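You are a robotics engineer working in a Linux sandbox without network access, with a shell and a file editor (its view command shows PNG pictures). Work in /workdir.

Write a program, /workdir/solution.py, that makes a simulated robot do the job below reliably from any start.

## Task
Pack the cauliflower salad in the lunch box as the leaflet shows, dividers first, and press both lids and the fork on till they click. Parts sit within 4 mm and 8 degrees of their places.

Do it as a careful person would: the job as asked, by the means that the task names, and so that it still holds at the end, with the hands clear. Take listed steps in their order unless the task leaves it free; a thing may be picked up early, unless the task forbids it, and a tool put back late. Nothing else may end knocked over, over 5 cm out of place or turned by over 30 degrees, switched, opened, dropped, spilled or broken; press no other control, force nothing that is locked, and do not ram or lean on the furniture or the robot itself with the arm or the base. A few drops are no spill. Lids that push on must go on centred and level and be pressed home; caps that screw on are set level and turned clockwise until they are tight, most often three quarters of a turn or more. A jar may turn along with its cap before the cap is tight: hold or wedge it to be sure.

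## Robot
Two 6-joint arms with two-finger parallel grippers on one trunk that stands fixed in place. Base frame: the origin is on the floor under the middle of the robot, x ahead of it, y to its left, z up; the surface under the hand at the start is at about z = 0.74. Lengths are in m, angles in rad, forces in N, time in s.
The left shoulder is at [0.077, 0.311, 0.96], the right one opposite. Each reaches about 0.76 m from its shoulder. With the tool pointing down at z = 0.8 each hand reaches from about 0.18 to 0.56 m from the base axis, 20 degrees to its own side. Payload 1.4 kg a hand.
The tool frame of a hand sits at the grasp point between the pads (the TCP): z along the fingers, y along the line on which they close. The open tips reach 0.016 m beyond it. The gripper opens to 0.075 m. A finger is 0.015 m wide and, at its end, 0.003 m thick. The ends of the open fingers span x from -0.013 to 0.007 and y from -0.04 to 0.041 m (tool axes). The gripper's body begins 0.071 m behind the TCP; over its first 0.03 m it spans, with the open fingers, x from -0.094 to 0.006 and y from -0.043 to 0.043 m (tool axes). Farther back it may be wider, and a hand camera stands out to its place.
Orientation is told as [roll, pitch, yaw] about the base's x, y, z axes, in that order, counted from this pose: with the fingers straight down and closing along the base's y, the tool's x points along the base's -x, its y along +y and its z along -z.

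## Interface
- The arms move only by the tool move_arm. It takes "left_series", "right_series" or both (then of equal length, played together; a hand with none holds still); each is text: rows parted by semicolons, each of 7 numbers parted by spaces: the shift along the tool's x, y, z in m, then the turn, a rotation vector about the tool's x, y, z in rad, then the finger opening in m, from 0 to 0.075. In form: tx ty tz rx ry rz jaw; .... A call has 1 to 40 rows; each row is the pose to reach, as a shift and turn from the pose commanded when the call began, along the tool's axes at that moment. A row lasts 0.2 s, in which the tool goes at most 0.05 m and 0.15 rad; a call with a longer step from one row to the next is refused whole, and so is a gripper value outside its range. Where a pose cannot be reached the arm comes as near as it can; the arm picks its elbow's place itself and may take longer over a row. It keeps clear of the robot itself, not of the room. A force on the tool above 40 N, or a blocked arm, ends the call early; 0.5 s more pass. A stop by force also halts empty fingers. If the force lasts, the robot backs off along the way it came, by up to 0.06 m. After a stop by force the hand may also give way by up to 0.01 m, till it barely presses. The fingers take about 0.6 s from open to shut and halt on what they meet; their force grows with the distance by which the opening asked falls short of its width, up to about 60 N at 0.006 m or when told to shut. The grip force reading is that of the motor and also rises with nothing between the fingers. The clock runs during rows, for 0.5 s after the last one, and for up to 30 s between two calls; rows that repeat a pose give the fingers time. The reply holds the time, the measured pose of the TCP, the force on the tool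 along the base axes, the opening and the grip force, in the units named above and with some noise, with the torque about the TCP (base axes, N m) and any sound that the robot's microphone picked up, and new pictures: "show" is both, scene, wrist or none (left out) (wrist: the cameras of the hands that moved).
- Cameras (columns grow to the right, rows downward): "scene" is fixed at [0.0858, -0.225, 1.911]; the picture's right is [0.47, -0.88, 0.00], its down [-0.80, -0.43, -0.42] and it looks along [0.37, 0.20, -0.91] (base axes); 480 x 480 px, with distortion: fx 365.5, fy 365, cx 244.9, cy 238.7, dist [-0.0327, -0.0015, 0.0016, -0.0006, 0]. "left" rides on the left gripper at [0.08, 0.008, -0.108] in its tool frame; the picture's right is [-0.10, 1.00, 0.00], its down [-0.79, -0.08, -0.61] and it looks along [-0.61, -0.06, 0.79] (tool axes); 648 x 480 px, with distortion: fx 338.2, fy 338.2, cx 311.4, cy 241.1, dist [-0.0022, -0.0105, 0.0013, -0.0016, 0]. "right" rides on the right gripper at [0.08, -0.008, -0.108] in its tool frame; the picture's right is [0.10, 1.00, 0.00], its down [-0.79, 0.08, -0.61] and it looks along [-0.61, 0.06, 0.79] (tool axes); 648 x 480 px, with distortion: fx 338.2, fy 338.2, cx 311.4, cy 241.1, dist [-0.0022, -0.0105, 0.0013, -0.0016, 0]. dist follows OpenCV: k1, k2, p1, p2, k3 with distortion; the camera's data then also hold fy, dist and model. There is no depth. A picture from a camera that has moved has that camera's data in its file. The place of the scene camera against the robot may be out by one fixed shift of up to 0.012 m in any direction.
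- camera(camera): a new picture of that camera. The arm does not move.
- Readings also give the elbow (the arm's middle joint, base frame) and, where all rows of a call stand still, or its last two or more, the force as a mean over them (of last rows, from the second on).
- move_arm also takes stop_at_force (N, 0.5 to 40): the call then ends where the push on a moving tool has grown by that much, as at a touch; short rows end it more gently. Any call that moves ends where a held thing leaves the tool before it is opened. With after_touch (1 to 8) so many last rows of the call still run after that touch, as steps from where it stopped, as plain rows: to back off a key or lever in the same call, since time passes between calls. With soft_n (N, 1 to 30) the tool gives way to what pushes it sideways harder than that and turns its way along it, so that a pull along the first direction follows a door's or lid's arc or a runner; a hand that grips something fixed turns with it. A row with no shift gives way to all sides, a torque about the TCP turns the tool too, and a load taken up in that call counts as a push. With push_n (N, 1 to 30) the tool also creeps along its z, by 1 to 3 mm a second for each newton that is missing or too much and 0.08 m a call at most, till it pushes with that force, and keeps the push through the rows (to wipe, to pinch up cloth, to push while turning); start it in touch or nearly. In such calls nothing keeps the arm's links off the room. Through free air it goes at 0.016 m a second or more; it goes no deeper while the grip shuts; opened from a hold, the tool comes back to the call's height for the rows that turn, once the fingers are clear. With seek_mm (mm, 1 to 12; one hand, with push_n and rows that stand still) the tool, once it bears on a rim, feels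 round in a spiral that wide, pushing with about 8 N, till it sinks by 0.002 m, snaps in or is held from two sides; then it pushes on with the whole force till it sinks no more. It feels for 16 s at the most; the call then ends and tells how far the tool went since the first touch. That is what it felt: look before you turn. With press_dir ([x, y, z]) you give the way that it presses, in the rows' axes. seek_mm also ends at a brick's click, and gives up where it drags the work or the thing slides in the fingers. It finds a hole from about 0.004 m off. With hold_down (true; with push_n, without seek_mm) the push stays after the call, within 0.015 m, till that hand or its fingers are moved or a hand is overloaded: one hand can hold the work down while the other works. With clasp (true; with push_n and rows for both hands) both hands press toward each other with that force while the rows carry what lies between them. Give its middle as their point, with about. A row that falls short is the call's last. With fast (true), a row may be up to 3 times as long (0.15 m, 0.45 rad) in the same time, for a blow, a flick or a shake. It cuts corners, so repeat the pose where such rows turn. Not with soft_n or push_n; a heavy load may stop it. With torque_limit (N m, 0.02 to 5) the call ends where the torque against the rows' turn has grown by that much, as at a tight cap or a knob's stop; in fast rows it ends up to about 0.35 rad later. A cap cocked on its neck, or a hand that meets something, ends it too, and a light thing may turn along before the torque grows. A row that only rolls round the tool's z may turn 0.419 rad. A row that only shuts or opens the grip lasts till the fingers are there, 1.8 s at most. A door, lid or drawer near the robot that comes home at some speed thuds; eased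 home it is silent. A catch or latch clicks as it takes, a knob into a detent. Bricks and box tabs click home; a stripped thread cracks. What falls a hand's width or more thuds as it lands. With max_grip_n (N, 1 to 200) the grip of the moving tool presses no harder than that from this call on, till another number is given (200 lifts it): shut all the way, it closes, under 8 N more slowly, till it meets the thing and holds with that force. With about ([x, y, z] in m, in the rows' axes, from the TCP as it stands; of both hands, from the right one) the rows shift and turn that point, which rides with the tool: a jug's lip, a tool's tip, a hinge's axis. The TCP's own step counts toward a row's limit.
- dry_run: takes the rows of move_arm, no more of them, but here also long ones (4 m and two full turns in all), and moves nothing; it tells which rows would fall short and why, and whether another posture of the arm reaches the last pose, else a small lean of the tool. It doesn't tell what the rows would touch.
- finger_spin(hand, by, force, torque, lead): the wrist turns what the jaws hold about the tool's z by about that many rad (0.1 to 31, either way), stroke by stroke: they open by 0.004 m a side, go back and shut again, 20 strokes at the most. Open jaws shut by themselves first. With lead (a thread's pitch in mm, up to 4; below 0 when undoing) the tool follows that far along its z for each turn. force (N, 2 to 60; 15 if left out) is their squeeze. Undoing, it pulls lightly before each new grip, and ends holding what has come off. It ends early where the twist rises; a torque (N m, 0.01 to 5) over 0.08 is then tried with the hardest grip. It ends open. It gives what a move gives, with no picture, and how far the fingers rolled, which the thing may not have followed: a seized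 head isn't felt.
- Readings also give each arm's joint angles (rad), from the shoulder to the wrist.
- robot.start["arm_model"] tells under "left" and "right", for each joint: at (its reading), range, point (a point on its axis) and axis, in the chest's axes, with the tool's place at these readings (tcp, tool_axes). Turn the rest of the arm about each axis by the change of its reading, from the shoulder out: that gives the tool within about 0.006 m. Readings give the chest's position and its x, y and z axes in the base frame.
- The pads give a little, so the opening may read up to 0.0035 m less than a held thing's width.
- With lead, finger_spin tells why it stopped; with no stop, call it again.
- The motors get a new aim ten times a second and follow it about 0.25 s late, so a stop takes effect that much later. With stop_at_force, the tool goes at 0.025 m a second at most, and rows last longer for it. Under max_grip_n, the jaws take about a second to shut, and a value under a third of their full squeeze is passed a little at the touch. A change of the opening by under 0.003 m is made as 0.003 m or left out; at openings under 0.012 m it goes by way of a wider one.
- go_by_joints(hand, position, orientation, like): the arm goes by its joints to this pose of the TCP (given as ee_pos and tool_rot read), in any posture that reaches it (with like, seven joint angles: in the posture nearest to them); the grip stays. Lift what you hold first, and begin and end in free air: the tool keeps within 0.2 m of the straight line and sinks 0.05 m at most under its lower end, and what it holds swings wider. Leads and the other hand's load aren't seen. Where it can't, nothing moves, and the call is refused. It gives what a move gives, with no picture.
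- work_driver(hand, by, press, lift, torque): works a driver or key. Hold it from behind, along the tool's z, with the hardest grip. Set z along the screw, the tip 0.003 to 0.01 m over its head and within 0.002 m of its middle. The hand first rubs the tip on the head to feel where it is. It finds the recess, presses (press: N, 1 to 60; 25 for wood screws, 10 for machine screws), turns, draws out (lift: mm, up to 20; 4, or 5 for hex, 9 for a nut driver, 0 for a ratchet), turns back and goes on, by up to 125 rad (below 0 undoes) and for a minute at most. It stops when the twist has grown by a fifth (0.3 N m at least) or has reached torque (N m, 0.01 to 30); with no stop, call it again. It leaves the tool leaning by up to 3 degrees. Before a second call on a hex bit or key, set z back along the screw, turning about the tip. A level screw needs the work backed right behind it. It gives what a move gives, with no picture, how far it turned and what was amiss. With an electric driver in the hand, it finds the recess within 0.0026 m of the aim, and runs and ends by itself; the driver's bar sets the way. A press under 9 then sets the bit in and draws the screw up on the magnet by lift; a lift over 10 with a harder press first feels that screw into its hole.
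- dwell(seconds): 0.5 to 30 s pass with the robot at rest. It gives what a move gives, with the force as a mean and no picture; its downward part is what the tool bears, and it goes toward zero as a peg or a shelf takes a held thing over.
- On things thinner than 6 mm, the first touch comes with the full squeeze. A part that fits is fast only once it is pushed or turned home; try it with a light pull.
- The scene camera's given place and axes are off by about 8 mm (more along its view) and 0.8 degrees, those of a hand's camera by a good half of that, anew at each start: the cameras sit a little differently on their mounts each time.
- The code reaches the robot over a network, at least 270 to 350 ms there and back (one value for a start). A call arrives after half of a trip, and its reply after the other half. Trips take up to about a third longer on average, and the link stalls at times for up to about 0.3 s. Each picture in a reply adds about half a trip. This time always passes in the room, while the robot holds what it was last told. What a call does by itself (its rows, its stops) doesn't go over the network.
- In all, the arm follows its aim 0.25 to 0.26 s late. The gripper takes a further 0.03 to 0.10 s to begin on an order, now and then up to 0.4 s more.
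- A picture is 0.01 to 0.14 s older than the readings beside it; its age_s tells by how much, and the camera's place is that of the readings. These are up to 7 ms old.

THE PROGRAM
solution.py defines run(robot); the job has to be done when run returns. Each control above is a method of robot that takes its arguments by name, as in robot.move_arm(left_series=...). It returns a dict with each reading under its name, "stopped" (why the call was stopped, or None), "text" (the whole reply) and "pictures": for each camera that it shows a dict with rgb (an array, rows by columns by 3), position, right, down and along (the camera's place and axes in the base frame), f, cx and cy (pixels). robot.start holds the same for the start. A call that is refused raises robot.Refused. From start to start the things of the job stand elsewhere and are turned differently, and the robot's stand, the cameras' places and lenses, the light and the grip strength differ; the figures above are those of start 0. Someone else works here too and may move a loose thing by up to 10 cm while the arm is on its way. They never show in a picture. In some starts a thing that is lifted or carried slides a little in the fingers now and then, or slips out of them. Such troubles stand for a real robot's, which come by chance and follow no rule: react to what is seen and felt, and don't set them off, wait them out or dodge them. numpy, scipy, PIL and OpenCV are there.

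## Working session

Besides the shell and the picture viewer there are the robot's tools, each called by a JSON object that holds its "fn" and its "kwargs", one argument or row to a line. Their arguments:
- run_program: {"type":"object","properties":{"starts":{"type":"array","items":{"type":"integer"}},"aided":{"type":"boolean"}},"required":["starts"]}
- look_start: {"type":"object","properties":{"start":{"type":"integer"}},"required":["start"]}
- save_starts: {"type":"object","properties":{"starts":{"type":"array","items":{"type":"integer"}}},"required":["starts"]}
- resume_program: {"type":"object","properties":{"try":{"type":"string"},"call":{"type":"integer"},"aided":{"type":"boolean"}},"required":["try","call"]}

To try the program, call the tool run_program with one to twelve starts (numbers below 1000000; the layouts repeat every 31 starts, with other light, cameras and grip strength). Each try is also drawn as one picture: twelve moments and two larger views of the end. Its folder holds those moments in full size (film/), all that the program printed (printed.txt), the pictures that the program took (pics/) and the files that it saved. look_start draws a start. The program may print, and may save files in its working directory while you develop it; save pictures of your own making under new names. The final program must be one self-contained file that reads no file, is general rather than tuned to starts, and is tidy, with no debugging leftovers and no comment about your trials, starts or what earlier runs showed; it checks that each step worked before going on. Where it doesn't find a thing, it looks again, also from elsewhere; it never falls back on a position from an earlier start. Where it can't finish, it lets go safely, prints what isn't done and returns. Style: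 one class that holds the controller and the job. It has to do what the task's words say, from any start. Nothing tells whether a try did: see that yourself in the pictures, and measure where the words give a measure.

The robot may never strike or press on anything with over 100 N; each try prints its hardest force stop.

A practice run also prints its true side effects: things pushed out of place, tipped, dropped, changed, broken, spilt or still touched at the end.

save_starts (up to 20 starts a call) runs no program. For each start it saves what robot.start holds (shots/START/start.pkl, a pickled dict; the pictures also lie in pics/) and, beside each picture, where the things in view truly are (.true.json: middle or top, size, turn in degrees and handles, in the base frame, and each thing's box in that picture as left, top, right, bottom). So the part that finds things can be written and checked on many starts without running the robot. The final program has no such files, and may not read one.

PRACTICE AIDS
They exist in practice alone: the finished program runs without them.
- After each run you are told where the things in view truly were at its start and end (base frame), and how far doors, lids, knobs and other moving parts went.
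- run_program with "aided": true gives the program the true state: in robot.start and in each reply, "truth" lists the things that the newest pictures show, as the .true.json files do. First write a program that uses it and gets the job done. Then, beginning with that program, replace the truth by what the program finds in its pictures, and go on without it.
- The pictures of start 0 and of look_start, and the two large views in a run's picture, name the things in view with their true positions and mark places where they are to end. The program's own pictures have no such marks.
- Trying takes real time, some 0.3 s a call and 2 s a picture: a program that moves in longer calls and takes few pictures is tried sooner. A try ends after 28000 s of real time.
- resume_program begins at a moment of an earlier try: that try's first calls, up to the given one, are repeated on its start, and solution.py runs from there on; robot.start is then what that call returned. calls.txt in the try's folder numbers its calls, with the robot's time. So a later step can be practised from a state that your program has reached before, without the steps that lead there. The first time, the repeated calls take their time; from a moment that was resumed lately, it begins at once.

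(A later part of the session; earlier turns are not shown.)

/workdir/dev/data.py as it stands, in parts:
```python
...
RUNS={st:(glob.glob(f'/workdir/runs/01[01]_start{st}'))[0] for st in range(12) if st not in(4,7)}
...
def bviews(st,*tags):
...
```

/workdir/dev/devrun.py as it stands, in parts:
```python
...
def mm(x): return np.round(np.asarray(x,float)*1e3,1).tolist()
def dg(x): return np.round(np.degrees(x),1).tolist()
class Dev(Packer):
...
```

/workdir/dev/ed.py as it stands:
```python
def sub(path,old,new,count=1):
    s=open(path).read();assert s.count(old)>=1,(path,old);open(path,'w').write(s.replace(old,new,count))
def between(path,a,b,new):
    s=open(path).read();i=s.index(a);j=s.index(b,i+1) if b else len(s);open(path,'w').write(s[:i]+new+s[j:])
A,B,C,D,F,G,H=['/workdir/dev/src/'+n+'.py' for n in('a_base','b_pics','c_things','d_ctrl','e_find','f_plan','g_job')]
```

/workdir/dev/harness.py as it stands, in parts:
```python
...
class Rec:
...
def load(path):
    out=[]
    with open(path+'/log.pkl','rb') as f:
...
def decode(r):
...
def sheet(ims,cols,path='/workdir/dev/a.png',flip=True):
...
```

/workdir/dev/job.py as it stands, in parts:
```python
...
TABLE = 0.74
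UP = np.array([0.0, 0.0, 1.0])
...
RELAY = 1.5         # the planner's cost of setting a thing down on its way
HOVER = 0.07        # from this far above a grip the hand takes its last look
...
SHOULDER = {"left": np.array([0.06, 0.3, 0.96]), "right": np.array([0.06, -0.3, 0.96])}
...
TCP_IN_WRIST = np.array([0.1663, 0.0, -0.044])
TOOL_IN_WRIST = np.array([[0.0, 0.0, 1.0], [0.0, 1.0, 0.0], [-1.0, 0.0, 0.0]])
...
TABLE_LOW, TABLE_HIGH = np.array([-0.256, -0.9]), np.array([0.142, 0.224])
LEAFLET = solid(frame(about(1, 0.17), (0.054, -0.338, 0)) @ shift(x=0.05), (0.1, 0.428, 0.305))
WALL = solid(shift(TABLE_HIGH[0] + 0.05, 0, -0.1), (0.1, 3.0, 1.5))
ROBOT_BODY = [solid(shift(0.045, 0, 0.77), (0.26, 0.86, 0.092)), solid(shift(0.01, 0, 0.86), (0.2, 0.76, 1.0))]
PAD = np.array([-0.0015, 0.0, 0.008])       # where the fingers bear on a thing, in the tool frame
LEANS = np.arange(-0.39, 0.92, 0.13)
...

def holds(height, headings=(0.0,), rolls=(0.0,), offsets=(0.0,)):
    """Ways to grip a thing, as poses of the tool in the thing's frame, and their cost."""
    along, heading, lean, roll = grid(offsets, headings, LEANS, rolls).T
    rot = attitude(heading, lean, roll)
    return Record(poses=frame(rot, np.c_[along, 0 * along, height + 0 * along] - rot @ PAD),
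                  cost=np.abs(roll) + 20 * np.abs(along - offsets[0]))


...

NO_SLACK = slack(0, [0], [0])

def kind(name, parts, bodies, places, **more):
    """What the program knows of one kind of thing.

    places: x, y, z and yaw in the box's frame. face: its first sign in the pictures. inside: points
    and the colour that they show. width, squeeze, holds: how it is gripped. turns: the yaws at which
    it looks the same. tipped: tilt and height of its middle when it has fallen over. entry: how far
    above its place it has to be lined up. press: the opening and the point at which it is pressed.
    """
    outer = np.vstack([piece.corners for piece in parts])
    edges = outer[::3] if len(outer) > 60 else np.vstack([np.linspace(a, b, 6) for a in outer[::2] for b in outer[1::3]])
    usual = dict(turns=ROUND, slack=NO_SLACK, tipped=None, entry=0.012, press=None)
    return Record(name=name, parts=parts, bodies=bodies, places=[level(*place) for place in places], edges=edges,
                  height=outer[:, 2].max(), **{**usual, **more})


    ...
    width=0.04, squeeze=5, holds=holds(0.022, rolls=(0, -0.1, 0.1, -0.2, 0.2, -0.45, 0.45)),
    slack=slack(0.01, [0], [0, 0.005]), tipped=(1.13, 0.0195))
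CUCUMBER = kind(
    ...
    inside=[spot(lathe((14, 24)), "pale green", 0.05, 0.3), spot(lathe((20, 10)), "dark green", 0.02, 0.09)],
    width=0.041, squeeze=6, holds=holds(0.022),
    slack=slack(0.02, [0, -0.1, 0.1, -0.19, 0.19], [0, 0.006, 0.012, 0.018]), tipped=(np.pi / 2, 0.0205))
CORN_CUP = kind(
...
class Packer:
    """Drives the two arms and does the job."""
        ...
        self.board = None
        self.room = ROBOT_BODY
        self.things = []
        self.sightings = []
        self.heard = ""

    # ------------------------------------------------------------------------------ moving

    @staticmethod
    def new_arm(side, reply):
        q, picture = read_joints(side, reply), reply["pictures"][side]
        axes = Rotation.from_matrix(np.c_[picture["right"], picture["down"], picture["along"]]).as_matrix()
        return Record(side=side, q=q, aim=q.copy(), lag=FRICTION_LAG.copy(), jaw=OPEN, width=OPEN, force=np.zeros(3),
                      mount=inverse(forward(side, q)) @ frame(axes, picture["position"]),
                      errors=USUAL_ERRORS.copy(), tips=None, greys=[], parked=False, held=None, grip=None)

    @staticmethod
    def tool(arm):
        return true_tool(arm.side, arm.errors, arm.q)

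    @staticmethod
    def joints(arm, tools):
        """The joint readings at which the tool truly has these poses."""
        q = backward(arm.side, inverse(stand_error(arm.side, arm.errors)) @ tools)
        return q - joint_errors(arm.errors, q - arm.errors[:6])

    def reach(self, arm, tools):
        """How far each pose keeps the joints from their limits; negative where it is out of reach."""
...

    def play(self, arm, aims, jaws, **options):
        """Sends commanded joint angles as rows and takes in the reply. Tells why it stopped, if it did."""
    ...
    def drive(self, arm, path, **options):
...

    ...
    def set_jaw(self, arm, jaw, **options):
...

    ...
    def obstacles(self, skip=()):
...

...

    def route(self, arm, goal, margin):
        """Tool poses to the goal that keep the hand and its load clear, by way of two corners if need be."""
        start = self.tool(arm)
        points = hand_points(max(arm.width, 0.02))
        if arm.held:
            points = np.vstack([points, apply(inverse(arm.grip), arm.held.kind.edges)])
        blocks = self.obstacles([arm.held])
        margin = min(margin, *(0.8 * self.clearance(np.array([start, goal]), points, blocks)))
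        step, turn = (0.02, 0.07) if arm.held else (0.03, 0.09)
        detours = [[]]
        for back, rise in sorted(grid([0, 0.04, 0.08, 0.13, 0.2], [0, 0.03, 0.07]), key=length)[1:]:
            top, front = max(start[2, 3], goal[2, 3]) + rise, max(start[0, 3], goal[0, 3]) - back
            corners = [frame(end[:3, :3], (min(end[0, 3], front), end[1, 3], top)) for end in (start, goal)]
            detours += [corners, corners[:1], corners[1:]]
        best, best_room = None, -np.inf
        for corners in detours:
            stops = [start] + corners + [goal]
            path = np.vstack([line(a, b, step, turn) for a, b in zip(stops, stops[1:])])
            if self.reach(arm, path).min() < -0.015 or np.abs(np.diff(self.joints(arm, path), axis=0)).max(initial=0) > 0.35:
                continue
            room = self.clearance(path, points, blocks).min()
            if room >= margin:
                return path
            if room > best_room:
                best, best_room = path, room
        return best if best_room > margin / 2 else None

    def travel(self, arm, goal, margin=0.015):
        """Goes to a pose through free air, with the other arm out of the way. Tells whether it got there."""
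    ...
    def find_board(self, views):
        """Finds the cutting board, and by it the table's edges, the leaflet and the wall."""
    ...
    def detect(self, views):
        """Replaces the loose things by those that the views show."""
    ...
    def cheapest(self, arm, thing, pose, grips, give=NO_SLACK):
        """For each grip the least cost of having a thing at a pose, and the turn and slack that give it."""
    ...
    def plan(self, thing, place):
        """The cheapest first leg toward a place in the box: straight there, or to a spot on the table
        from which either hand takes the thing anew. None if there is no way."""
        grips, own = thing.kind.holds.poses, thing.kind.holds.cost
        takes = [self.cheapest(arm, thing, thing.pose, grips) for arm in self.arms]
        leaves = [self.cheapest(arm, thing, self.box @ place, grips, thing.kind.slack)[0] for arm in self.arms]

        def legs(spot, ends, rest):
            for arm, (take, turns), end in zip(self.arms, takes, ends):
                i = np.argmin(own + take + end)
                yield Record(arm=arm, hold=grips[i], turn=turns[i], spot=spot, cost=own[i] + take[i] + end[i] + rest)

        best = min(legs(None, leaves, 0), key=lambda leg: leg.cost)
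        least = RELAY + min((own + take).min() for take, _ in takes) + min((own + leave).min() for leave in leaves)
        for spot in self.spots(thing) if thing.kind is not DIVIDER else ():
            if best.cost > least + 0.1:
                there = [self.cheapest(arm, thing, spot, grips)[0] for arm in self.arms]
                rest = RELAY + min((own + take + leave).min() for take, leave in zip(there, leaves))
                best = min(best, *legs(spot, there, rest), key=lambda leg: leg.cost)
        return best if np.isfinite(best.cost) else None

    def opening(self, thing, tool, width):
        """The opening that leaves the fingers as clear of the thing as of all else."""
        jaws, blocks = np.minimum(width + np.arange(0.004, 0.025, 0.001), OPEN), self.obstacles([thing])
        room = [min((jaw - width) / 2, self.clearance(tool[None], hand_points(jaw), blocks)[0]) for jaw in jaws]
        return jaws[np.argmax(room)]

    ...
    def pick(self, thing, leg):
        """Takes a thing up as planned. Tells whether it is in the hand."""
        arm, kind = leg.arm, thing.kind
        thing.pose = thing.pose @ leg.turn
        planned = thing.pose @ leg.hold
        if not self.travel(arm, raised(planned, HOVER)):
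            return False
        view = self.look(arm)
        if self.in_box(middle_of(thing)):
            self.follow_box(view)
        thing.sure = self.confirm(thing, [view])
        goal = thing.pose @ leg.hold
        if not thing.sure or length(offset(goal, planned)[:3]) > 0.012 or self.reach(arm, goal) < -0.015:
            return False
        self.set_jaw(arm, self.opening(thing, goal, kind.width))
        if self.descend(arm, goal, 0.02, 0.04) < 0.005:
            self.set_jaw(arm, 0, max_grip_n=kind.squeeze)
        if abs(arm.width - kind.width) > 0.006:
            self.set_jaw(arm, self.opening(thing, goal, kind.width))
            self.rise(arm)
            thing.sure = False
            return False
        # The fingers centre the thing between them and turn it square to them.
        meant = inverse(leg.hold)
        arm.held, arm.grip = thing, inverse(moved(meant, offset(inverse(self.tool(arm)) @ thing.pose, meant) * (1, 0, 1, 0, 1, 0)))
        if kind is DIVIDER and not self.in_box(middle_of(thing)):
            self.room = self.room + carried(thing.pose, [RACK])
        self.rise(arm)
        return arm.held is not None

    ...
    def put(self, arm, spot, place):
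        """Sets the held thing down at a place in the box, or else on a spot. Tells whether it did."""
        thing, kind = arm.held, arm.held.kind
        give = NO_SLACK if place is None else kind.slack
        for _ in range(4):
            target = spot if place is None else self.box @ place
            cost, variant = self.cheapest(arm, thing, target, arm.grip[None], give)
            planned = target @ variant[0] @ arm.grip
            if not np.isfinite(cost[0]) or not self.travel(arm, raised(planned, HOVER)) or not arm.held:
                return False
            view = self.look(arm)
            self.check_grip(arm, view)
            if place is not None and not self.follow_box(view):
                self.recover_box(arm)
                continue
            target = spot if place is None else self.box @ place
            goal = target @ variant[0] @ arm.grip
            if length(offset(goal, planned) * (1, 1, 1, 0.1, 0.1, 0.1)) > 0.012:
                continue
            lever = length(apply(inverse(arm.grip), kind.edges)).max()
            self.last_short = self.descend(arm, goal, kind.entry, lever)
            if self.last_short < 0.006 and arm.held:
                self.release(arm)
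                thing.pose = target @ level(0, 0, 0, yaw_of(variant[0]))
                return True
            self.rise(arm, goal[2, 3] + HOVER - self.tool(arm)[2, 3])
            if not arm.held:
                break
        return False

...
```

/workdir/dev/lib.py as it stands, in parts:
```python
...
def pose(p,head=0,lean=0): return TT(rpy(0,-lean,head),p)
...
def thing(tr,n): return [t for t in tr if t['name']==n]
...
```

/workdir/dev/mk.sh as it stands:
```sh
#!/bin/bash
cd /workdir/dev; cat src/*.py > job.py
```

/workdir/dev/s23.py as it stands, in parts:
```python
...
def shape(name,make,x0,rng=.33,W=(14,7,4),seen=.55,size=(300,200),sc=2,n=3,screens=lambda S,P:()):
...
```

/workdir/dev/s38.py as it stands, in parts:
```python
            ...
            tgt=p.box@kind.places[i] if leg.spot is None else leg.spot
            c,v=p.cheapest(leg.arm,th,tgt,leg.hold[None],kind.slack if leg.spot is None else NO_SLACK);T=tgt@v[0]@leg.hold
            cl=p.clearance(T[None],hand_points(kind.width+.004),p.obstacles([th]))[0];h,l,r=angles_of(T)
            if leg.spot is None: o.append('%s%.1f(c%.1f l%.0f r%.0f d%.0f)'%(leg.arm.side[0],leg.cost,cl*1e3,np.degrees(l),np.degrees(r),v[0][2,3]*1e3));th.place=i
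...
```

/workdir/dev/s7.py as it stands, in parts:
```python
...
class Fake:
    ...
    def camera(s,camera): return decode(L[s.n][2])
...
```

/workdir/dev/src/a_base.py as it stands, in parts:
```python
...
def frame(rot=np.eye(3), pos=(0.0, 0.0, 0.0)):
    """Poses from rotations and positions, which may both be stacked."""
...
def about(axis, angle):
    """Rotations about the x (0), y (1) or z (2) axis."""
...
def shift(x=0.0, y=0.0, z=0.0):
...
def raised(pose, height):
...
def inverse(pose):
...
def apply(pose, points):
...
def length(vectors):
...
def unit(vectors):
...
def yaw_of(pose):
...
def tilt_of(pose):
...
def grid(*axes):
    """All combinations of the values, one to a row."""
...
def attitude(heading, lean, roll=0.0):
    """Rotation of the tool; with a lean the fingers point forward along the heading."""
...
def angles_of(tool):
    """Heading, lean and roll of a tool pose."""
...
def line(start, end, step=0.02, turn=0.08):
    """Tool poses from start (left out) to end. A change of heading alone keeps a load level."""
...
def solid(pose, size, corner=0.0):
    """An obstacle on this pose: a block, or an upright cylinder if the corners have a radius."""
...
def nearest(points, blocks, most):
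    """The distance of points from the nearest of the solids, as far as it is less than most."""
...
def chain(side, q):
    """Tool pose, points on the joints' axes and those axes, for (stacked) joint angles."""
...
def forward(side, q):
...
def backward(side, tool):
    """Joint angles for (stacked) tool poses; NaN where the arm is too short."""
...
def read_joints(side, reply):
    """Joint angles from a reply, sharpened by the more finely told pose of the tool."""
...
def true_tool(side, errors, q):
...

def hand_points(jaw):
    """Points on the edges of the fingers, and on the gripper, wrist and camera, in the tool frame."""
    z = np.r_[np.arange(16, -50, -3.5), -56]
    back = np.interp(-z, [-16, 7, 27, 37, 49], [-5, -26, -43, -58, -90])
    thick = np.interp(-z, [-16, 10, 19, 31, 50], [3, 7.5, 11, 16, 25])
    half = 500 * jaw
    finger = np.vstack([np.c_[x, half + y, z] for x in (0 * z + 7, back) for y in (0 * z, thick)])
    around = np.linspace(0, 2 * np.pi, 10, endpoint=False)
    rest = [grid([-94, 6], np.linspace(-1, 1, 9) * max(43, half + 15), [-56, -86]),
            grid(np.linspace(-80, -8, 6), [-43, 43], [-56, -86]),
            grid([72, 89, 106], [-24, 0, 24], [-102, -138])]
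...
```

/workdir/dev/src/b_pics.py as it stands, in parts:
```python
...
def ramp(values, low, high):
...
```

View /workdir/runs/013_start40/film/10_906s.png

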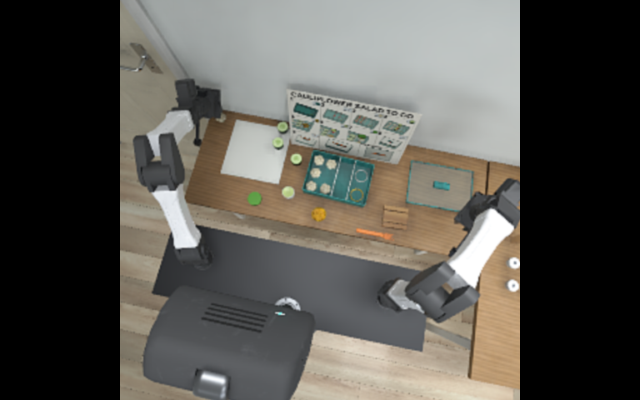

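```bash
cd /workdir && cat > dev/s41.py <<'E'
from devrun import *
L=load('runs/013_start40')
S=pickle.load(open('runs/013_start40/ck317.pkl','rb'));a=S['arms'][0]
rows=np.array([[float(x) for x in row.split()] for row in L[318][1]['left_series'].split(';')])
T0=forward('left',a.aim)
for i,r in enumerate(rows):
    T=T0@frame(Rotation.from_rotvec(r[3:6]).as_matrix(),r[:3]);q=backward('left',T);P=chain('left',q)[1]
    H=apply(T,hand_points(.043))
    print(i+1,T[:3,3].round(3),dg(angles_of(T)),q.round(3),'J4',P[3].round(3),'maxx %.3f'%H[:,0].max())
print(read_joints('left',L[318][2]), L[317][2].get('time'),L[316][2]['time'],L[318][2]['time'])
E
OMP_NUM_THREADS=1 python dev/s41.py; ls runs/013_start40/pics | sed -n 95,130p | tr '\n' ' '
```

```text
1 [ 0.389 -0.043  0.866] [-1.8, 17.6, -15.9] [-0.742  0.606 -0.055  0.609 -0.019 -0.671] J4 [0.363 0.023 1.1  ] maxx 0.468
2 [ 0.391 -0.04   0.866] [-2.6, 17.3, -15.8] [-0.733  0.606 -0.055  0.614 -0.028 -0.651] J4 [0.365 0.025 1.1  ] maxx 0.470
3 [ 0.396 -0.032  0.867] [-4.2, 17.4, -15.4] [-0.711  0.606 -0.062  0.626 -0.042 -0.604] J4 [0.372 0.032 1.101] maxx 0.477
4 [ 0.398 -0.014  0.842] [-7.4, 14.4, -12.8] [-0.677  0.664 -0.069  0.647 -0.063 -0.53 ] J4 [0.387 0.037 1.08 ] maxx 0.484
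5 [0.407 0.006 0.842] [-11.0, 13.7, -11.8] [-0.631  0.671 -0.083  0.68  -0.086 -0.427] J4 [0.4   0.051 1.081] maxx 0.496
6 [0.419 0.03  0.841] [-15.6, 12.9, -10.5] [-0.576  0.684 -0.109  0.727 -0.109 -0.297] J4 [0.417 0.069 1.082] maxx 0.511
7 [0.43  0.056 0.84 ] [-20.4, 12.0, -9.1] [-0.521  0.703 -0.143  0.778 -0.123 -0.163] J4 [0.433 0.086 1.082] maxx 0.525
8 [0.442 0.081 0.839] [-25.1, 11.1, -7.7] [-0.469  0.725 -0.181  0.83  -0.128 -0.03 ] J4 [0.449 0.103 1.082] maxx 0.538
9 [0.456 0.113 0.838] [-29.9, 9.9, -3.8] [-0.419  0.749 -0.223  0.88  -0.083  0.102] J4 [0.464 0.12  1.082] maxx 0.552
10 [0.467 0.139 0.838] [-34.7, 8.5, -2.4] [-0.371  0.775 -0.266  0.927 -0.074  0.231] J4 [0.477 0.137 1.082] maxx 0.563
11 [0.478 0.165 0.837] [-39.4, 7.2, -0.9] [-0.326  0.8   -0.308  0.967 -0.06   0.36 ] J4 [0.49  0.155 1.081] maxx 0.573
12 [0.489 0.19  0.837] [-44.1, 5.9, 0.5] [-0.282  0.824 -0.348  1.001 -0.041  0.486] J4 [0.501 0.172 1.08 ] maxx 0.582
13 [0.5   0.216 0.837] [-48.9, 4.5, 1.8] [-0.239  0.846 -0.385  1.027 -0.019  0.612] J4 [0.511 0.19  1.08 ] maxx 0.590
14 [0.511 0.241 0.837] [-53.6, 3.1, 3.2] [-0.197  0.867 -0.417  1.044  0.005  0.737] J4 [0.519 0.209 1.078] maxx 0.598
15 [0.522 0.267 0.836] [-58.3, 1.7, 4.5] [-0.155  0.884 -0.444  1.052  0.029  0.862] J4 [0.526 0.227 1.077] maxx 0.604
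16 [0.546 0.291 0.837] [-63.0, 1.9, 8.4] [-0.113  0.899 -0.466  0.996  0.053  0.988] J4 [0.531 0.247 1.076] maxx 0.619
17 [0.557 0.317 0.837] [-67.6, 0.2, 9.9] [-0.071  0.912 -0.482  0.985  0.074  1.115] J4 [0.535 0.266 1.074] maxx 0.624
18 [0.567 0.343 0.838] [-72.2, -1.6, 11.3] [-0.028  0.923 -0.495  0.966  0.092  1.244] J4 [0.538 0.287 1.072] maxx 0.628
19 [0.578 0.369 0.839] [-76.8, -3.5, 12.6] [ 0.016  0.933 -0.506  0.94   0.104  1.375] J4 [0.54  0.308 1.07 ] maxx 0.632
20 [0.588 0.394 0.839] [-81.3, -5.3, 13.9] [ 0.06   0.943 -0.516  0.909  0.111  1.503] J4 [0.541 0.329 1.068] maxx 0.634
21 [0.596 0.414 0.84 ] [-84.8, -6.7, 14.8] [ 0.096  0.953 -0.526  0.883  0.111  1.605] J4 [0.541 0.346 1.066] maxx 0.636
22 [0.604 0.422 0.838] [-88.0, -5.4, 15.7] [ 0.122  0.961 -0.535  0.864  0.067  1.68 ] J4 [0.541 0.359 1.065] maxx 0.638
23 [0.608 0.431 0.839] [-89.6, -6.1, 16.2] [ 0.139  0.966 -0.542  0.852  0.064  1.728] J4 [0.541 0.367 1.064] maxx 0.638
24 [0.609 0.435 0.839] [-90.3, -6.3, 16.4] [ 0.146  0.969 -0.545  0.847  0.062  1.747] J4 [0.54  0.371 1.063] maxx 0.639
25 [0.609 0.435 0.839] [-90.3, -6.3, 16.4] [ 0.146  0.969 -0.545  0.847  0.062  1.747] J4 [0.54  0.371 1.063] maxx 0.639
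26 [0.609 0.435 0.839] [-90.3, -6.3, 16.4] [ 0.146  0.969 -0.545  0.847  0.062  1.747] J4 [0.54  0.371 1.063] maxx 0.639
[-0.0051  0.9113 -0.5059  1.0152  0.0824  1.3014] None 820.9 826.7
122_right.json 122_right.png 125_right.json 125_right.png 136_right.json 136_right.png 143_right.json 143_right.png 154_right.json 154_right.png 156_right.json 156_right.png 171_right.json 171_right.png 183_right.json 183_right.png 186_left.json 186_left.png 189_left.json 189_left.png 202_left.json 202_left.png 212_left.json 212_left.png 215_left.json 215_left.png 228_left.json 228_left.png 238_left.json 238_left.png 242_right.json 242_right.png 244_right.json 244_right.png 246_right.json 246_right.png 
```

```bash
cd /workdir && cat > solution.py <<'E'
import sys; sys.path.insert(0,'/workdir/dev')
from devrun import *
def notes(r): return [l for l in r['text'].split('\n') if not l.startswith(('left_','right_','chest','time','stops','left joints allow'))]
def run(robot):
    p=Dev(Rec(robot));a=p.left
    Q=np.array([[-0.155,0.884,-0.444,1.052,0.029,0.862],[-0.071,0.912,-0.482,0.985,0.074,1.115],[-0.028,0.923,-0.495,0.966,0.092,1.244],[0.016,0.933,-0.506,0.94,0.104,1.375],[0.06,0.943,-0.516,0.909,0.111,1.503],[0.096,0.953,-0.526,0.883,0.111,1.605]])
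    p.set_jaw(a,.043)
    p.travel(a,shift(-.08,0,.04)@forward('left',Q[1]))
    p.play(a,[Q[1]]*3,.043)
    for u in np.arange(1,5.01,.33):
        i=min(int(u),4);q=Q[i]+(Q[i+1]-Q[i])*(u-i)
        st=p.play(a,[q]*3,.043);r=p.robot.last
        print('%.2f'%u,r['left_ee_pos'],mm(a.aim-a.motor),a.force,notes(r),st)
        if st or 'leant' in r['text']: break
    p.robot.camera(camera='scene');p.robot.camera(camera='left')
    p.drive(p.right,line(p.tool(p.right),frame(attitude(1.2,1.0),(.5,-.0,.98))))
    p.robot.camera(camera='right')
    p.drive(a,line(p.tool(a),shift(-.12,0,.05)@p.tool(a)))
    T=frame(attitude(0,1.1),(.57,.35,.9));p.drive(a,line(p.tool(a),T));p.set_jaw(a,0)
    for k in range(1,25):
        st=p.drive(a,[shift(.005*k)@T]);r=p.robot.last
        tip=apply(forward('left',a.motor),np.array([[0,0,.016]]))[0]
        print(k,tip,a.force,notes(r),st)
        if st or a.force[0]<-14: break
    p.robot.camera(camera='left')
E
```

```text
(no output)
```

{"fn": "run_program", "kwargs": {
  "starts": [40],
  "aided": true
}}

```text
start 40: the program ran to its end; ended at 63 s after 30 calls; force stops 0; side effects: none; picture: runs/015_start40/film.png
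truly, at the start (base frame, m): lunch box middle [0.444, -0.075, 0.765], turned -92.0 degrees; divider middle [0.322, -0.309, 0.767], turned -87.0 degrees; divider middle [0.366, -0.307, 0.767], turned -87.0 degrees; raw floret middle [0.282, 0.125, 0.757], turned 12.0 degrees; raw floret middle [0.495, 0.426, 0.757], turned -126.0 degrees; raw floret middle [0.601, 0.427, 0.757], turned 18.0 degrees; raw floret middle [0.453, 0.175, 0.765], turned 165.0 degrees; raw floret middle [0.3, 0.354, 0.757], turned 115.0 degrees; raw floret middle [0.573, 0.268, 0.765], turned -30.0 degrees; cucumber chunk middle [0.539, 0.179, 0.76], turned -47.0 degrees; cucumber chunk middle [0.607, 0.177, 0.76], turned -102.0 degrees; cucumber chunk middle [0.491, 0.097, 0.752], turned 21.0 degrees; sweet corn cup middle [0.294, -0.032, 0.759], turned -121.0 degrees; dressing pot middle [0.353, 0.096, 0.758], turned -63.0 degrees; dressing pot lid middle [0.31, 0.217, 0.746], turned 87.0 degrees; lunch box lid middle [0.498, -0.461, 0.754], turned -89.0 degrees
truly, at the end (base frame, m): lunch box middle [0.444, -0.075, 0.765], turned -92.0 degrees; raw floret middle [0.282, 0.125, 0.757], turned 12.0 degrees; raw floret middle [0.495, 0.426, 0.757], turned -126.0 degrees; raw floret middle [0.601, 0.427, 0.757], turned 18.0 degrees; raw floret middle [0.453, 0.175, 0.765], turned 165.0 degrees; raw floret middle [0.3, 0.354, 0.757], turned 115.0 degrees; raw floret middle [0.573, 0.268, 0.765], turned -30.0 degrees; cucumber chunk middle [0.539, 0.179, 0.76], turned -47.0 degrees; cucumber chunk middle [0.607, 0.177, 0.76], turned -102.0 degrees; cucumber chunk middle [0.491, 0.097, 0.752], turned 21.0 degrees; sweet corn cup middle [0.294, -0.032, 0.759], turned -121.0 degrees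; dressing pot middle [0.353, 0.096, 0.758], turned -63.0 degrees; dressing pot lid middle [0.31, 0.217, 0.746], turned 87.0 degrees; lunch box lid middle [0.498, -0.461, 0.754], turned -89.0 degrees; picnic fork middle [0.27, -0.246, 0.746], turned -90.0 degrees; leaflet middle [0.602, -0.078, 0.89], turned -90.0 degrees
1.00 [0.5563, 0.3141, 0.8392] [5.4, 25.8, -40.3, 35.6, -2.3, 7.9] [-9.03  0.37 -0.81] [] None
1.33 [0.5611, 0.3215, 0.8432] [5.6, 25.3, -23.0, 20.7, 2.9, 14.7] [-10.37   0.04  -0.66] [] None
1.66 [0.5642, 0.3283, 0.8431] [7.9, 23.0, -19.0, 13.5, 8.0, 9.4] [-10.41   0.06  -0.59] [] None
1.99 [0.5652, 0.3339, 0.8436] [12.7, 24.9, -19.6, 1.5, 11.8, 9.6] [-9.99 -0.95  0.01] ['the left forearm leant on something, up to 8 N'] None
1 [0.5911 0.3506 0.8953] [-6.06 -0.23  0.5 ] [] None
2 [0.5962 0.351  0.8957] [-6.84  0.46  0.65] [] None
3 [0.6013 0.3512 0.8953] [-6.91  0.01  0.41] [] None
4 [0.6067 0.3509 0.8963] [-6.4   0.33  0.7 ] [] None
5 [0.6116 0.3503 0.897 ] [-6.69 -0.46  0.51] [] None
6 [0.6163 0.3505 0.8951] [-6.89 -0.44  0.3 ] [] None
7 [0.6229 0.3506 0.8959] [-6.54  0.    0.56] [] None
8 [0.627  0.351  0.8967] [-6.91 -0.22  0.92] [] None
9 [0.6317 0.3494 0.8966] [-7.29  0.09  0.33] [] None
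10 [0.6356 0.3491 0.8942] [-7.1  -0.49  0.56] [] None
11 [0.6414 0.3492 0.8967] [-6.97 -0.08  0.46] [] None
12 [0.6451 0.3503 0.8962] [-9.43  0.16  1.24] [] None
13 [0.6453 0.3493 0.8956] [-13.38  -0.35   3.07] [] None
14 [0.6458 0.3491 0.8955] [-17.64  -0.62   4.95] [] None
```

```bash
cd /workdir && cat > dev/s42.py <<'E'
from devrun import *
L=load('runs/015_start40')
ims=[]
for n,(a,b,r) in enumerate(L):
    if a=='camera':
        k=b['camera'];im=decode(r)['pictures'][k]['rgb'];print(n,k)
        if k=='scene': im=cv2.resize(im[100:300,40:310],(648,480),interpolation=cv2.INTER_CUBIC)[::-1,::-1]
        ims.append(im)
sheet(ims,2)
E
OMP_NUM_THREADS=1 python dev/s42.py
```

```text
9 scene
10 left
12 right
30 left
```

View /workdir/dev/a.png

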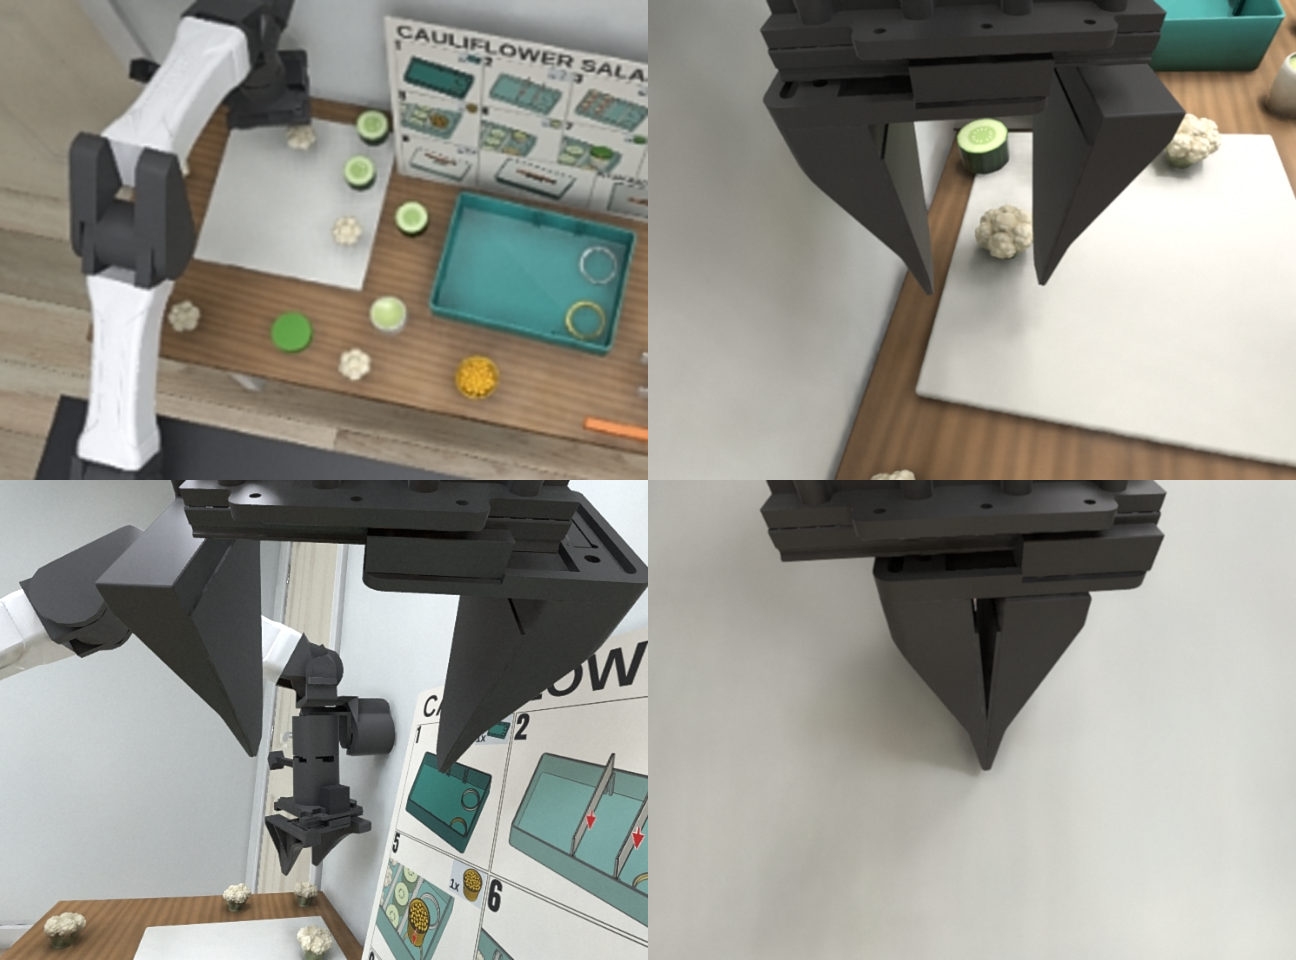

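```bash
cd /workdir/dev && cat > /tmp/e.py <<'E'
from ed import *
sub(A,'''def hand_points(jaw):''','''def wrist_motor(side, tools):
    """Points on the motor that stands out from the wrist, away from the robot, for (stacked) tool poses."""
    wrist = apply(tools, -TCP_IN_WRIST[None] @ TOOL_IN_WRIST)
    across = unit(np.cross(UP, wrist - SHOULDER[side]))
    axis = unit(np.cross(tools[..., None, :3, 2], across))
    along, around = grid([0.055, 0.088], np.arange(8) * np.pi / 4).T[..., None]
    return wrist + along * axis + 0.031 * (np.cos(around) * across + np.sin(around) * np.cross(axis, across))


def hand_points(jaw):''')
between(D,'''    @staticmethod
    def clearance''','''    def route''','''    @staticmethod
    def clearance(arm, tools, points, blocks, most=0.05):
        """For each tool pose the least distance of the wrist and of these points of the hand from
        the table and the solids. What is far from the fingers is less surely placed."""
        motor = wrist_motor(arm.side, tools)
        world = np.concatenate([apply(tools, points), motor], -2)
        doubt = np.r_[0.004 * ramp(-points[:, 2], 0.03, 0.06), np.full(motor.shape[-2], 0.007)]
        least = np.minimum(world[..., 2] - TABLE, nearest(world, blocks, most + 0.007))
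        return np.minimum((least - doubt).min(-1), most)

''')
import re
for P in (D,G):
    s=open(P).read();s=s.replace('self.clearance(','self.clearance(arm, ');open(P,'w').write(s)
sub(G,'def opening(self, thing, tool, width)','def opening(self, arm, thing, tool, width)')
s=open(G).read();s=s.replace('self.opening(thing','self.opening(arm, thing');open(G,'w').write(s)
sub('s38.py','p.clearance(T[None]','p.clearance(leg.arm,T[None]')
E
python /tmp/e.py 2>&1 || (cp /tmp/e.py e_.py && python e_.py; rm e_.py); ./mk.sh; cd ..; OMP_NUM_THREADS=1 python dev/s38.py 0 2 6 9; cat dev/layouts.json | head -c 600
```

```text
Traceback (most recent call last):
  File "/tmp/e.py", line 1, in <module>
    from ed import *
ModuleNotFoundError: No module named 'ed'
start 0 [ 0.4961 -0.1647]
    divider r0.0(c21.9 l7 r0 d0) r0.0(c26.9 l7 r0 d0)
    floret r3.0(c0.9 l15 r-11 d5) r2.5(c0.9 l7 r-11 d0) r3.0(c0.7 l22 r11 d0) l3.9(c0.2 l22 r-11 d0) l> r0.2(c5.7 l22 r0 d0) l> r0.2(c5.4 l15 r-0 d0)
    cucumber  l> r1.1(c4.6 l15 r-11 d4) NONE [0.6651 0.2817] l> r0.3(c4.8 l15 r-0 d0)
    corn cup r0.6(c4.0 l15 r0 d0)
    dressing  l> r0.0(c7.1 l-0 r0 d0)
    dressing  l> r0.2(c5.7 l-0 r0 d0)
    lunch box r0.5(c12.3 l30 r0 d0)
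    fork r1.1(c6.6 l15 r-0 d0)
    t 4
start 2 [0.5034 0.0233]
    divider r0.5(c24.8 l30 r0 d0) r0.1(c25.4 l22 r-0 d0)
    floret l2.5(c0.9 l7 r11 d0) l2.8(c0.9 l15 r11 d0) l2.6(c0.9 l15 r-11 d0) l3.5(c0.9 l-15 r11 d5) l0.2(c5.4 l15 r0 d0) l2.7(c5.4 l45 r0 d0)
    cucumber  NONE [0.6708 0.3144] l2.1(c4.2 l22 r-12 d4) l0.9(c4.4 l30 r0 d0)
    corn cup l1.3(c4.5 l37 r0 d0)
    dressing  r0.5(c7.4 l30 r0 d0)
    dressing  l2.7(c4.5 l37 r-0 d0)
    lunch box r0.5(c12.3 l30 r0 d0)
    fork l1.2(c5.9 l22 r0 d0)
    t 2
start 6 [ 0.5021 -0.0297]
    divider r0.1(c25.4 l22 r-0 d0) r0.0(c26.1 l15 r0 d0)
    floret l2.8(c0.9 l15 r11 d0) r3.3(c0.7 l22 r-11 d0) l3.0(c0.7 l22 r-11 d0) l3.5(c0.4 l30 r-11 d0) l0.2(c5.7 l22 r0 d0) l0.6(c5.7 l30 r0 d0)
    cucumber  NONE [0.6775 0.2523] l> r1.1(c4.6 l15 r11 d4) l> r0.3(c4.8 l15 r0 d0)
    corn cup r1.0(c4.1 l30 r0 d0)
    dressing  l> r0.3(c5.2 l22 r0 d0)
    dressing  l> r1.3(c5.9 l22 r0 d0)
    lunch box r0.1(c12.7 l22 r-0 d0)
    fork r1.7(c3.9 l-7 r0 d0)
    t 3
start 9 [ 0.4445 -0.0764]
    divider r0.0(c27.0 l7 r0 d0) r0.0(c27.0 l7 r0 d0)
    floret l2.4(c0.8 l-15 r0 d0) l2.5(c0.9 l15 r11 d0) l2.9(c0.9 l-0 r-11 d0) l2.5(c0.9 l15 r-11 d0) l0.2(c5.4 l15 r0 d0) l1.8(c4.6 l45 r6 d0)
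    cucumber  l1.4(c4.2 l22 r12 d4) l2.1(c4.2 l29 r-12 d4) l> l0.5(c4.7 l22 r0 d0)
    corn cup r0.4(c4.4 l-0 r0 d0)
    dressing  r0.0(c7.7 l15 r0 d0)
    dressing  l> r0.2(c5.7 l-0 r0 d0)
    lunch box r0.0(c13.8 l7 r0 d0)
    fork r0.5(c6.6 l15 r0 d0)
    t 3
{"0": [{"name": "lunch box", "centre": [0.498, -0.164, 0.765], "size": [0.236, 0.162, 0.05], "yaw": -95.0, "tilt": 0, "foot_top_z": [0.74, 0.79], "box": [271, 237, 332, 315]}, {"name": "divider", "centre": [0.393, -0.415, 0.767], "size": [0.155, 0.003, 0.044], "yaw": -89.0, "tilt": 0, "foot_top_z": [0.745, 0.789], "box": [323, 327, 374, 353]}, {"name": "divider", "centre": [0.437, -0.414, 0.767], "size": [0.155, 0.003, 0.044], "yaw": -89.0, "tilt": 0, "foot_top_z": [0.745, 0.789], "box": [328, 314, 378, 339]}, {"name": "raw floret", "centre": [0.479, 0.011, 0.757], "size": [0.041, 0.039, 0.034
```

```bash
cd /workdir && cat > dev/s43.py <<'E'
from data import *
import json
LY=json.load(open('/workdir/dev/layouts.json'))
for st,xy in ((0,(.665,.282)),(2,(.671,.314)),(6,(.678,.252))):
    S,V=bviews(st,'survey','first');p=Packer.__new__(Packer);p.box=S['box'];p.things=[];p.room=[];p.arms=S['arms'];p.left,p.right=p.arms
    p.find_board(V);p.detect(V);print('start',st,'board',p.board[:2,3],'wall',p.board[0,3]+.142)
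    th=min(p.things,key=lambda t:length(t.pose[:2,3]-xy));print(th.pose[:3,3],np.degrees(tilt_of(th.pose)),th.pose[:3,2],[t for t in LY[str(st)] if length(np.array(t['centre'][:2])-xy)<.02])
    a=p.left;H=hand_points(.045);blocks=p.obstacles([th])
    for lean in (.52,.65,.72,.78,.85,.91,1.0,1.1):
        o=[]
        for turn in np.arange(-.8,.81,.2):
            rot=attitude(turn-yaw_of(th.pose),lean);T=th.pose@frame(rot,UP*.022-rot@PAD)
            W=np.vstack([apply(T,H),wrist_motor('left',T)]);d=np.minimum(W[:,2]-TABLE,nearest(W,blocks,.05));i=d.argmin()
            o.append('%4d/%4d %3d%s'%(p.reach(a,T)*100,p.reach(a,raised(T,HOVER))*100,d[i]*1e3,'m' if i>=len(H) else 'c' if H[i,0]>.05 else 'b' if H[i,2]<-.05 else 'f'))
        print(lean,' |'.join(o))
E
OMP_NUM_THREADS=1 python dev/s43.py
```

```text
start 0 board [0.5502 0.2052] wall 0.6921879998026691
[0.6651 0.2817 0.7485] 21.750829131382172 [0.3705 0.0081 0.9288] [{'name': 'cucumber chunk', 'centre': [0.668, 0.284, 0.759], 'size': [0.042, 0.042, 0.024], 'yaw': -31.0, 'tilt': 22, 'foot_top_z': [0.737, 0.781], 'box': [194, 179, 206, 190]}]
0.52 -102/-102 -49b |-102/-102 -49b |-102/-102 -49b |-102/-102 -49f |-102/-102 -49b |-102/-102 -49m |-102/-102 -49b |-102/-102 -49b |-102/-102 -49f
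0.65 -102/-102 -49b |-102/-102 -48f |-102/-102 -49b |-102/-102 -49f |-102/-102 -49b |-102/-102 -49f |-102/-102 -49b |-102/-102 -49f |-102/-102 -49b
0.72 -102/-102 -49f |-102/-102 -49b |-102/-102 -49b |-102/-102 -49b |-102/-102 -47m |-102/-102 -49b |-102/-102 -49b |-102/-102 -49b |-102/-102 -49f
0.78 -102/-102 -49b |-102/-102 -49f |-102/-102 -49m |-102/-102 -48b |-102/-102 -45m |-102/-102 -48b |-102/-102 -49m |-102/-102 -49f |-102/-102 -49b
0.85 -102/-102 -49f |-102/-102 -49m |-102/-102 -48b |-102/-102 -41b |-102/-102 -34b |-102/-102 -42b |-102/-102 -49b |-102/-102 -49m |-102/-102 -49m
0.91 -102/-102 -48m |-102/-102 -49b |-102/-102 -43b |-102/-102 -35b |-102/-102 -28b |-102/-102 -36b |-102/-102 -43b |-102/-102 -49b |-102/-102 -49m
1.0 -102/-102 -48b |-102/-102 -41b |   1/-102 -34b |  19/   0 -26b |  22/   5 -19b |  14/  -7 -27b | -17/-102 -35b |-102/-102 -42b |-102/-102 -49b
1.1 -102/-102 -41b |   8/ -12 -32b |  35/  24 -24b |  46/  37 -16b |  49/  40  -8b |  43/  33 -16b |  27/  14 -25b | -18/-102 -33b |-102/-102 -41b
start 2 board [0.5509 0.3589] wall 0.692928604542637
[0.6708 0.3144 0.7416] 0.0031382331555975746 [-0. -0.  1.] [{'name': 'cucumber chunk', 'centre': [0.66, 0.312, 0.76], 'size': [0.042, 0.042, 0.024], 'yaw': -109.0, 'tilt': 0, 'foot_top_z': [0.748, 0.772], 'box': [152, 220, 171, 240]}]
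0.52 -102/-102 -43b |-102/-102 -42b |-102/-102 -39b | -12/-102 -33b |  -6/-102 -26b | -11/-102 -34b |-102/-102 -39b |-102/-102 -42b |-102/-102 -43b
0.65 -102/-102 -34b |  11/  -7 -31f |  28/  16 -26b |  37/  27 -20b |  40/  30 -13b |  38/  27 -20b |  30/  18 -26b |  14/  -2 -31f |-102/-102 -34b
0.72    0/-102 -29f |  29/  18 -25f |  44/  36 -20f |  52/  45 -13b |  55/  48  -5b |  53/  46 -13b |  46/  38 -20f |  32/  22 -25f |   6/ -15 -29f
0.78   15/   2 -25f |  41/  33 -20f |  55/  49 -14f |  63/  57  -7f |  66/  60   1b |  64/  58  -7f |  57/  51 -14f |  44/  36 -20f |  20/   9 -25f
0.85   29/  20 -20f |  52/  47 -15f |  66/  62  -8f |  74/  70  -3c |  77/  73   5f |  75/  71   0f |  68/  63  -8f |  55/  50 -15f |  33/  25 -25m
0.91   38/  32 -16f |  61/  57 -10f |  74/  71  -3c |  82/  79  -3c |  85/  82  -1c |  83/  80  -1c |  76/  73  -3f |  63/  59 -12m |  42/  37 -32m
1.0   49/  46 -10f |  71/  69  -7c |  84/  83  -7c |  92/  91  -7c |  95/  94  -7c |  93/  92  -7c |  86/  85  -7c |  74/  72  -7c |  53/  50 -21m
1.1   59/  59 -22c |  80/  81 -22c |  93/  94 -22c |  95/ 102 -22c |  91/ 105 -22c |  94/ 103 -22c |  95/  96 -22c |  81/  81 -22c |  63/  63 -22c
start 6 board [0.5486 0.307 ] wall 0.6905653367106745
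[0.6775 0.2523 0.7431] 9.81544348273585 [0.1705 0.0017 0.9854] [{'name': 'cucumber chunk', 'centre': [0.677, 0.253, 0.758], 'size': [0.042, 0.042, 0.024], 'yaw': 116.0, 'tilt': 9, 'foot_top_z': [0.741, 0.774], 'box': [123, 212, 143, 232]}]
0.52 -102/-102 -49b |-102/-102 -48b |-102/-102 -49m |-102/-102 -49b |-102/-102 -49f |-102/-102 -49m |-102/-102 -49m |-102/-102 -48b |-102/-102 -49b
0.65 -102/-102 -49f |-102/-102 -49m |-102/-102 -48b |-102/-102 -48b |-102/-102 -43b |-102/-102 -48b |-102/-102 -48b |-102/-102 -49b |-102/-102 -49f
0.72 -102/-102 -49b |-102/-102 -49b |-102/-102 -49b |-102/-102 -44b |-102/-102 -36b |-102/-102 -44b |-102/-102 -49b |-102/-102 -49b |-102/-102 -49b
0.78 -102/-102 -48f |-102/-102 -49b |-102/-102 -44b |  -9/-102 -37b |  -6/-102 -30b |-102/-102 -38b |-102/-102 -44b |-102/-102 -49b |-102/-102 -48f
0.85 -102/-102 -49b |-102/-102 -44b |  10/  -8 -38b |  22/   9 -30b |  24/  10 -22b |  15/   0 -30b | -11/-102 -38b |-102/-102 -44b |-102/-102 -49b
0.91 -102/-102 -45b |   6/ -13 -39f |  29/  19 -32f |  39/  30 -24b |  40/  31 -16b |  33/  23 -24b |  16/   1 -32f |-102/-102 -39f |-102/-102 -47m
1.0  -10/-102 -39f |  32/  24 -32f |  49/  43 -24f |  57/  52 -15f |  58/  53  -6f |  52/  47 -15f |  38/  31 -24f |   9/  -5 -39m |-102/-102 -48m
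1.1   22/  16 -32f |  50/  47 -24f |  66/  63 -15f |  73/  70  -5f |  74/  71  -3c |  68/  65  -5f |  56/  52 -15f |  33/  27 -26m |-102/-102 -49m
```

```bash
cd /workdir && cat > dev/s44.py <<'E'
from data import *
import json
S=pickle.load(open('runs/013_start40/ck317.pkl','rb'));a=S['arms'][0]
L=load('runs/015_start40')
for n in (27,28,29):
    q=read_joints('left',L[n][2]);T=true_tool('left',a.errors,q);print(apply(T,hand_points(0))[:,0].max(),apply(forward('left',q),hand_points(0))[:,0].max())
q=read_joints('left',L[8][2]);T=true_tool('left',a.errors,q);print('motor',wrist_motor('left',T)[:,0].max())
LY=json.load(open('/workdir/dev/layouts.json'))
for st in RUNS:
    S,V=bviews(st,'survey','first');p=Packer.__new__(Packer);p.box=S['box'];p.things=[];p.room=[];p.arms=S['arms'];p.left,p.right=p.arms
    p.find_board(V);lf=[t for t in LY[str(st)] if t['name']=='leaflet']
    far=max(LY[str(st)],key=lambda t:t['centre'][0] if t['name']!='leaflet' else 0)
    print(st,p.board[:2,3],[(np.array(t['centre'])-p.board[:3,3],t['size']) for t in lf],far['name'],np.array(far['centre'])-p.board[:3,3],far['tilt'])
E
OMP_NUM_THREADS=1 python dev/s44.py
```

```text
0.6498608492648719 0.6473209753843582
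0.6499680699876238 0.6476680373343529
0.6504071498257482 0.648143791166868
motor 0.6468134655207481
0 [0.5502 0.2052] [] cucumber chunk [0.1178 0.0788 0.019 ] 22
1 [0.5492 0.3576] [] raw floret [ 0.1058 -0.0056  0.025 ] 0
2 [0.5509 0.3589] [] raw floret [0.1131 0.1561 0.017 ] 0
3 [0.5015 0.2576] [] raw floret [ 0.0935 -0.0416  0.025 ] 0
5 [0.5002 0.2566] [] raw floret [0.1048 0.0104 0.025 ] 0
6 [0.5486 0.307 ] [] cucumber chunk [ 0.1284 -0.054   0.018 ] 9
8 [0.5494 0.3075] [] cucumber chunk [ 0.1066 -0.0575  0.02  ] 0
9 [0.4996 0.256 ] [] cucumber chunk [ 0.1074 -0.079   0.02  ] 0
10 [0.5496 0.307 ] [] raw floret [0.0744 0.076  0.025 ] 0
11 [0.4501 0.3584] [] cucumber chunk [ 0.1079 -0.0774  0.02  ] 0
```

```bash
cd /workdir/dev && cat > e_.py <<'E'
from ed import *
sub(A,'grid([0.055, 0.088]','grid([0.055, 0.091]')
sub(C,'WALL = solid(shift(TABLE_HIGH[0] + 0.05, 0, -0.1)','WALL = solid(shift(0.199, 0, -0.1)')
between(C,'def holds(','NO_SLACK','''def holds(height, headings=(0.0,), leans=LEANS, rolls=(0.0,), offsets=(0.0,)):
    """Ways to grip a thing, as poses of the tool in the thing's frame, and their cost. Fingers that
    come from the side aim lower than the given height."""
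    along, heading, lean, roll = grid(offsets, headings, leans, rolls).T
    rot = attitude(heading, lean, roll)
    return Record(poses=frame(rot, np.c_[along, 0 * along, height - 0.01 * ramp(lean, 0.8, 1.4)] - rot @ PAD),
                  cost=np.abs(roll) + 20 * np.abs(along - offsets[0]))


def slack(radius, rolls=(0.0,), pitches=(0.0,), drops=(0.0,)):
    """Poses from which a flat-bottomed thing comes down on its place when it is let go, and their cost."""
    roll, pitch, drop = grid(rolls, pitches, drops).T
    edge = frame(pos=radius * unit(np.c_[pitch, -roll, 0 * roll]))
    tilt = frame(about(1, pitch) @ about(0, roll))
    return Record(poses=frame(pos=np.outer(drop, UP)) @ edge @ tilt @ inverse(edge),
                  cost=4 * np.hypot(roll, pitch) + 90 * drop)


''')
sub(C,'NO_SLACK = slack(0, [0], [0])','NO_SLACK = slack(0)')
sub(C,'slack=slack(0.01, [0], [0, 0.005])','slack=slack(0.01, drops=(0, 0.005))')
sub(C,'''holds=holds(0.022),
    slack=slack(0.02, [0, -0.1, 0.1, -0.19, 0.19], [0, 0.006, 0.012, 0.018]), tipped''','''holds=holds(0.022, leans=np.arange(-0.39, 1.6, 0.065)),
    slack=slack(0.02, rolls=(0, -0.1, 0.1, -0.19, 0.19), drops=(0, 0.006, 0.012, 0.018)),
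    table_slack=slack(0.02, pitches=(0, 0.2, 0.4, 0.6, 0.8)), tipped''')
sub(C,'slack=NO_SLACK, tipped','slack=NO_SLACK, table_slack=NO_SLACK, tipped')
sub(G,'''                there = [self.cheapest(arm, thing, spot, grips)[0] for arm in self.arms]
                rest = RELAY + min((own + take + leave).min() for take, leave in zip(there, leaves))
''','''                there = [self.cheapest(arm, thing, spot, grips, thing.kind.table_slack)[0] for arm in self.arms]
                rest = RELAY + min((own + self.cheapest(arm, thing, spot, grips)[0] + leave).min()
                                   for arm, leave in zip(self.arms, leaves))
''')
sub(G,'give = NO_SLACK if place is None else kind.slack','give = kind.table_slack if place is None else kind.slack')
sub('s38.py','else NO_SLACK','else kind.table_slack')
E
python e_.py; ./mk.sh; cd ..; OMP_NUM_THREADS=1 python dev/s38.py 0 2 6 9 | grep -E "start|cucu|  t "
```

```text
start 0 [ 0.4961 -0.1647]
    cucumber  l> r1.1(c4.6 l15 r-11 d4) l> r1.1(c4.6 l15 r11 d4) l> r0.3(c4.8 l15 r-0 d0)
    t 10
start 2 [0.5034 0.0233]
    cucumber  l4.6(c3.9 l44 r15 d22) l1.7(c4.0 l26 r-12 d4) l0.9(c4.4 l30 r0 d0)
    t 5
start 6 [ 0.5021 -0.0297]
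    cucumber  NONE [0.6774 0.2523] l> r1.1(c4.6 l15 r11 d4) l> r0.3(c4.8 l15 r0 d0)
    t 7
start 9 [ 0.4445 -0.0764]
    cucumber  l1.4(c4.2 l22 r12 d4) l2.1(c4.2 l29 r-12 d4) l> r0.3(c4.8 l15 r0 d0)
    t 7
```

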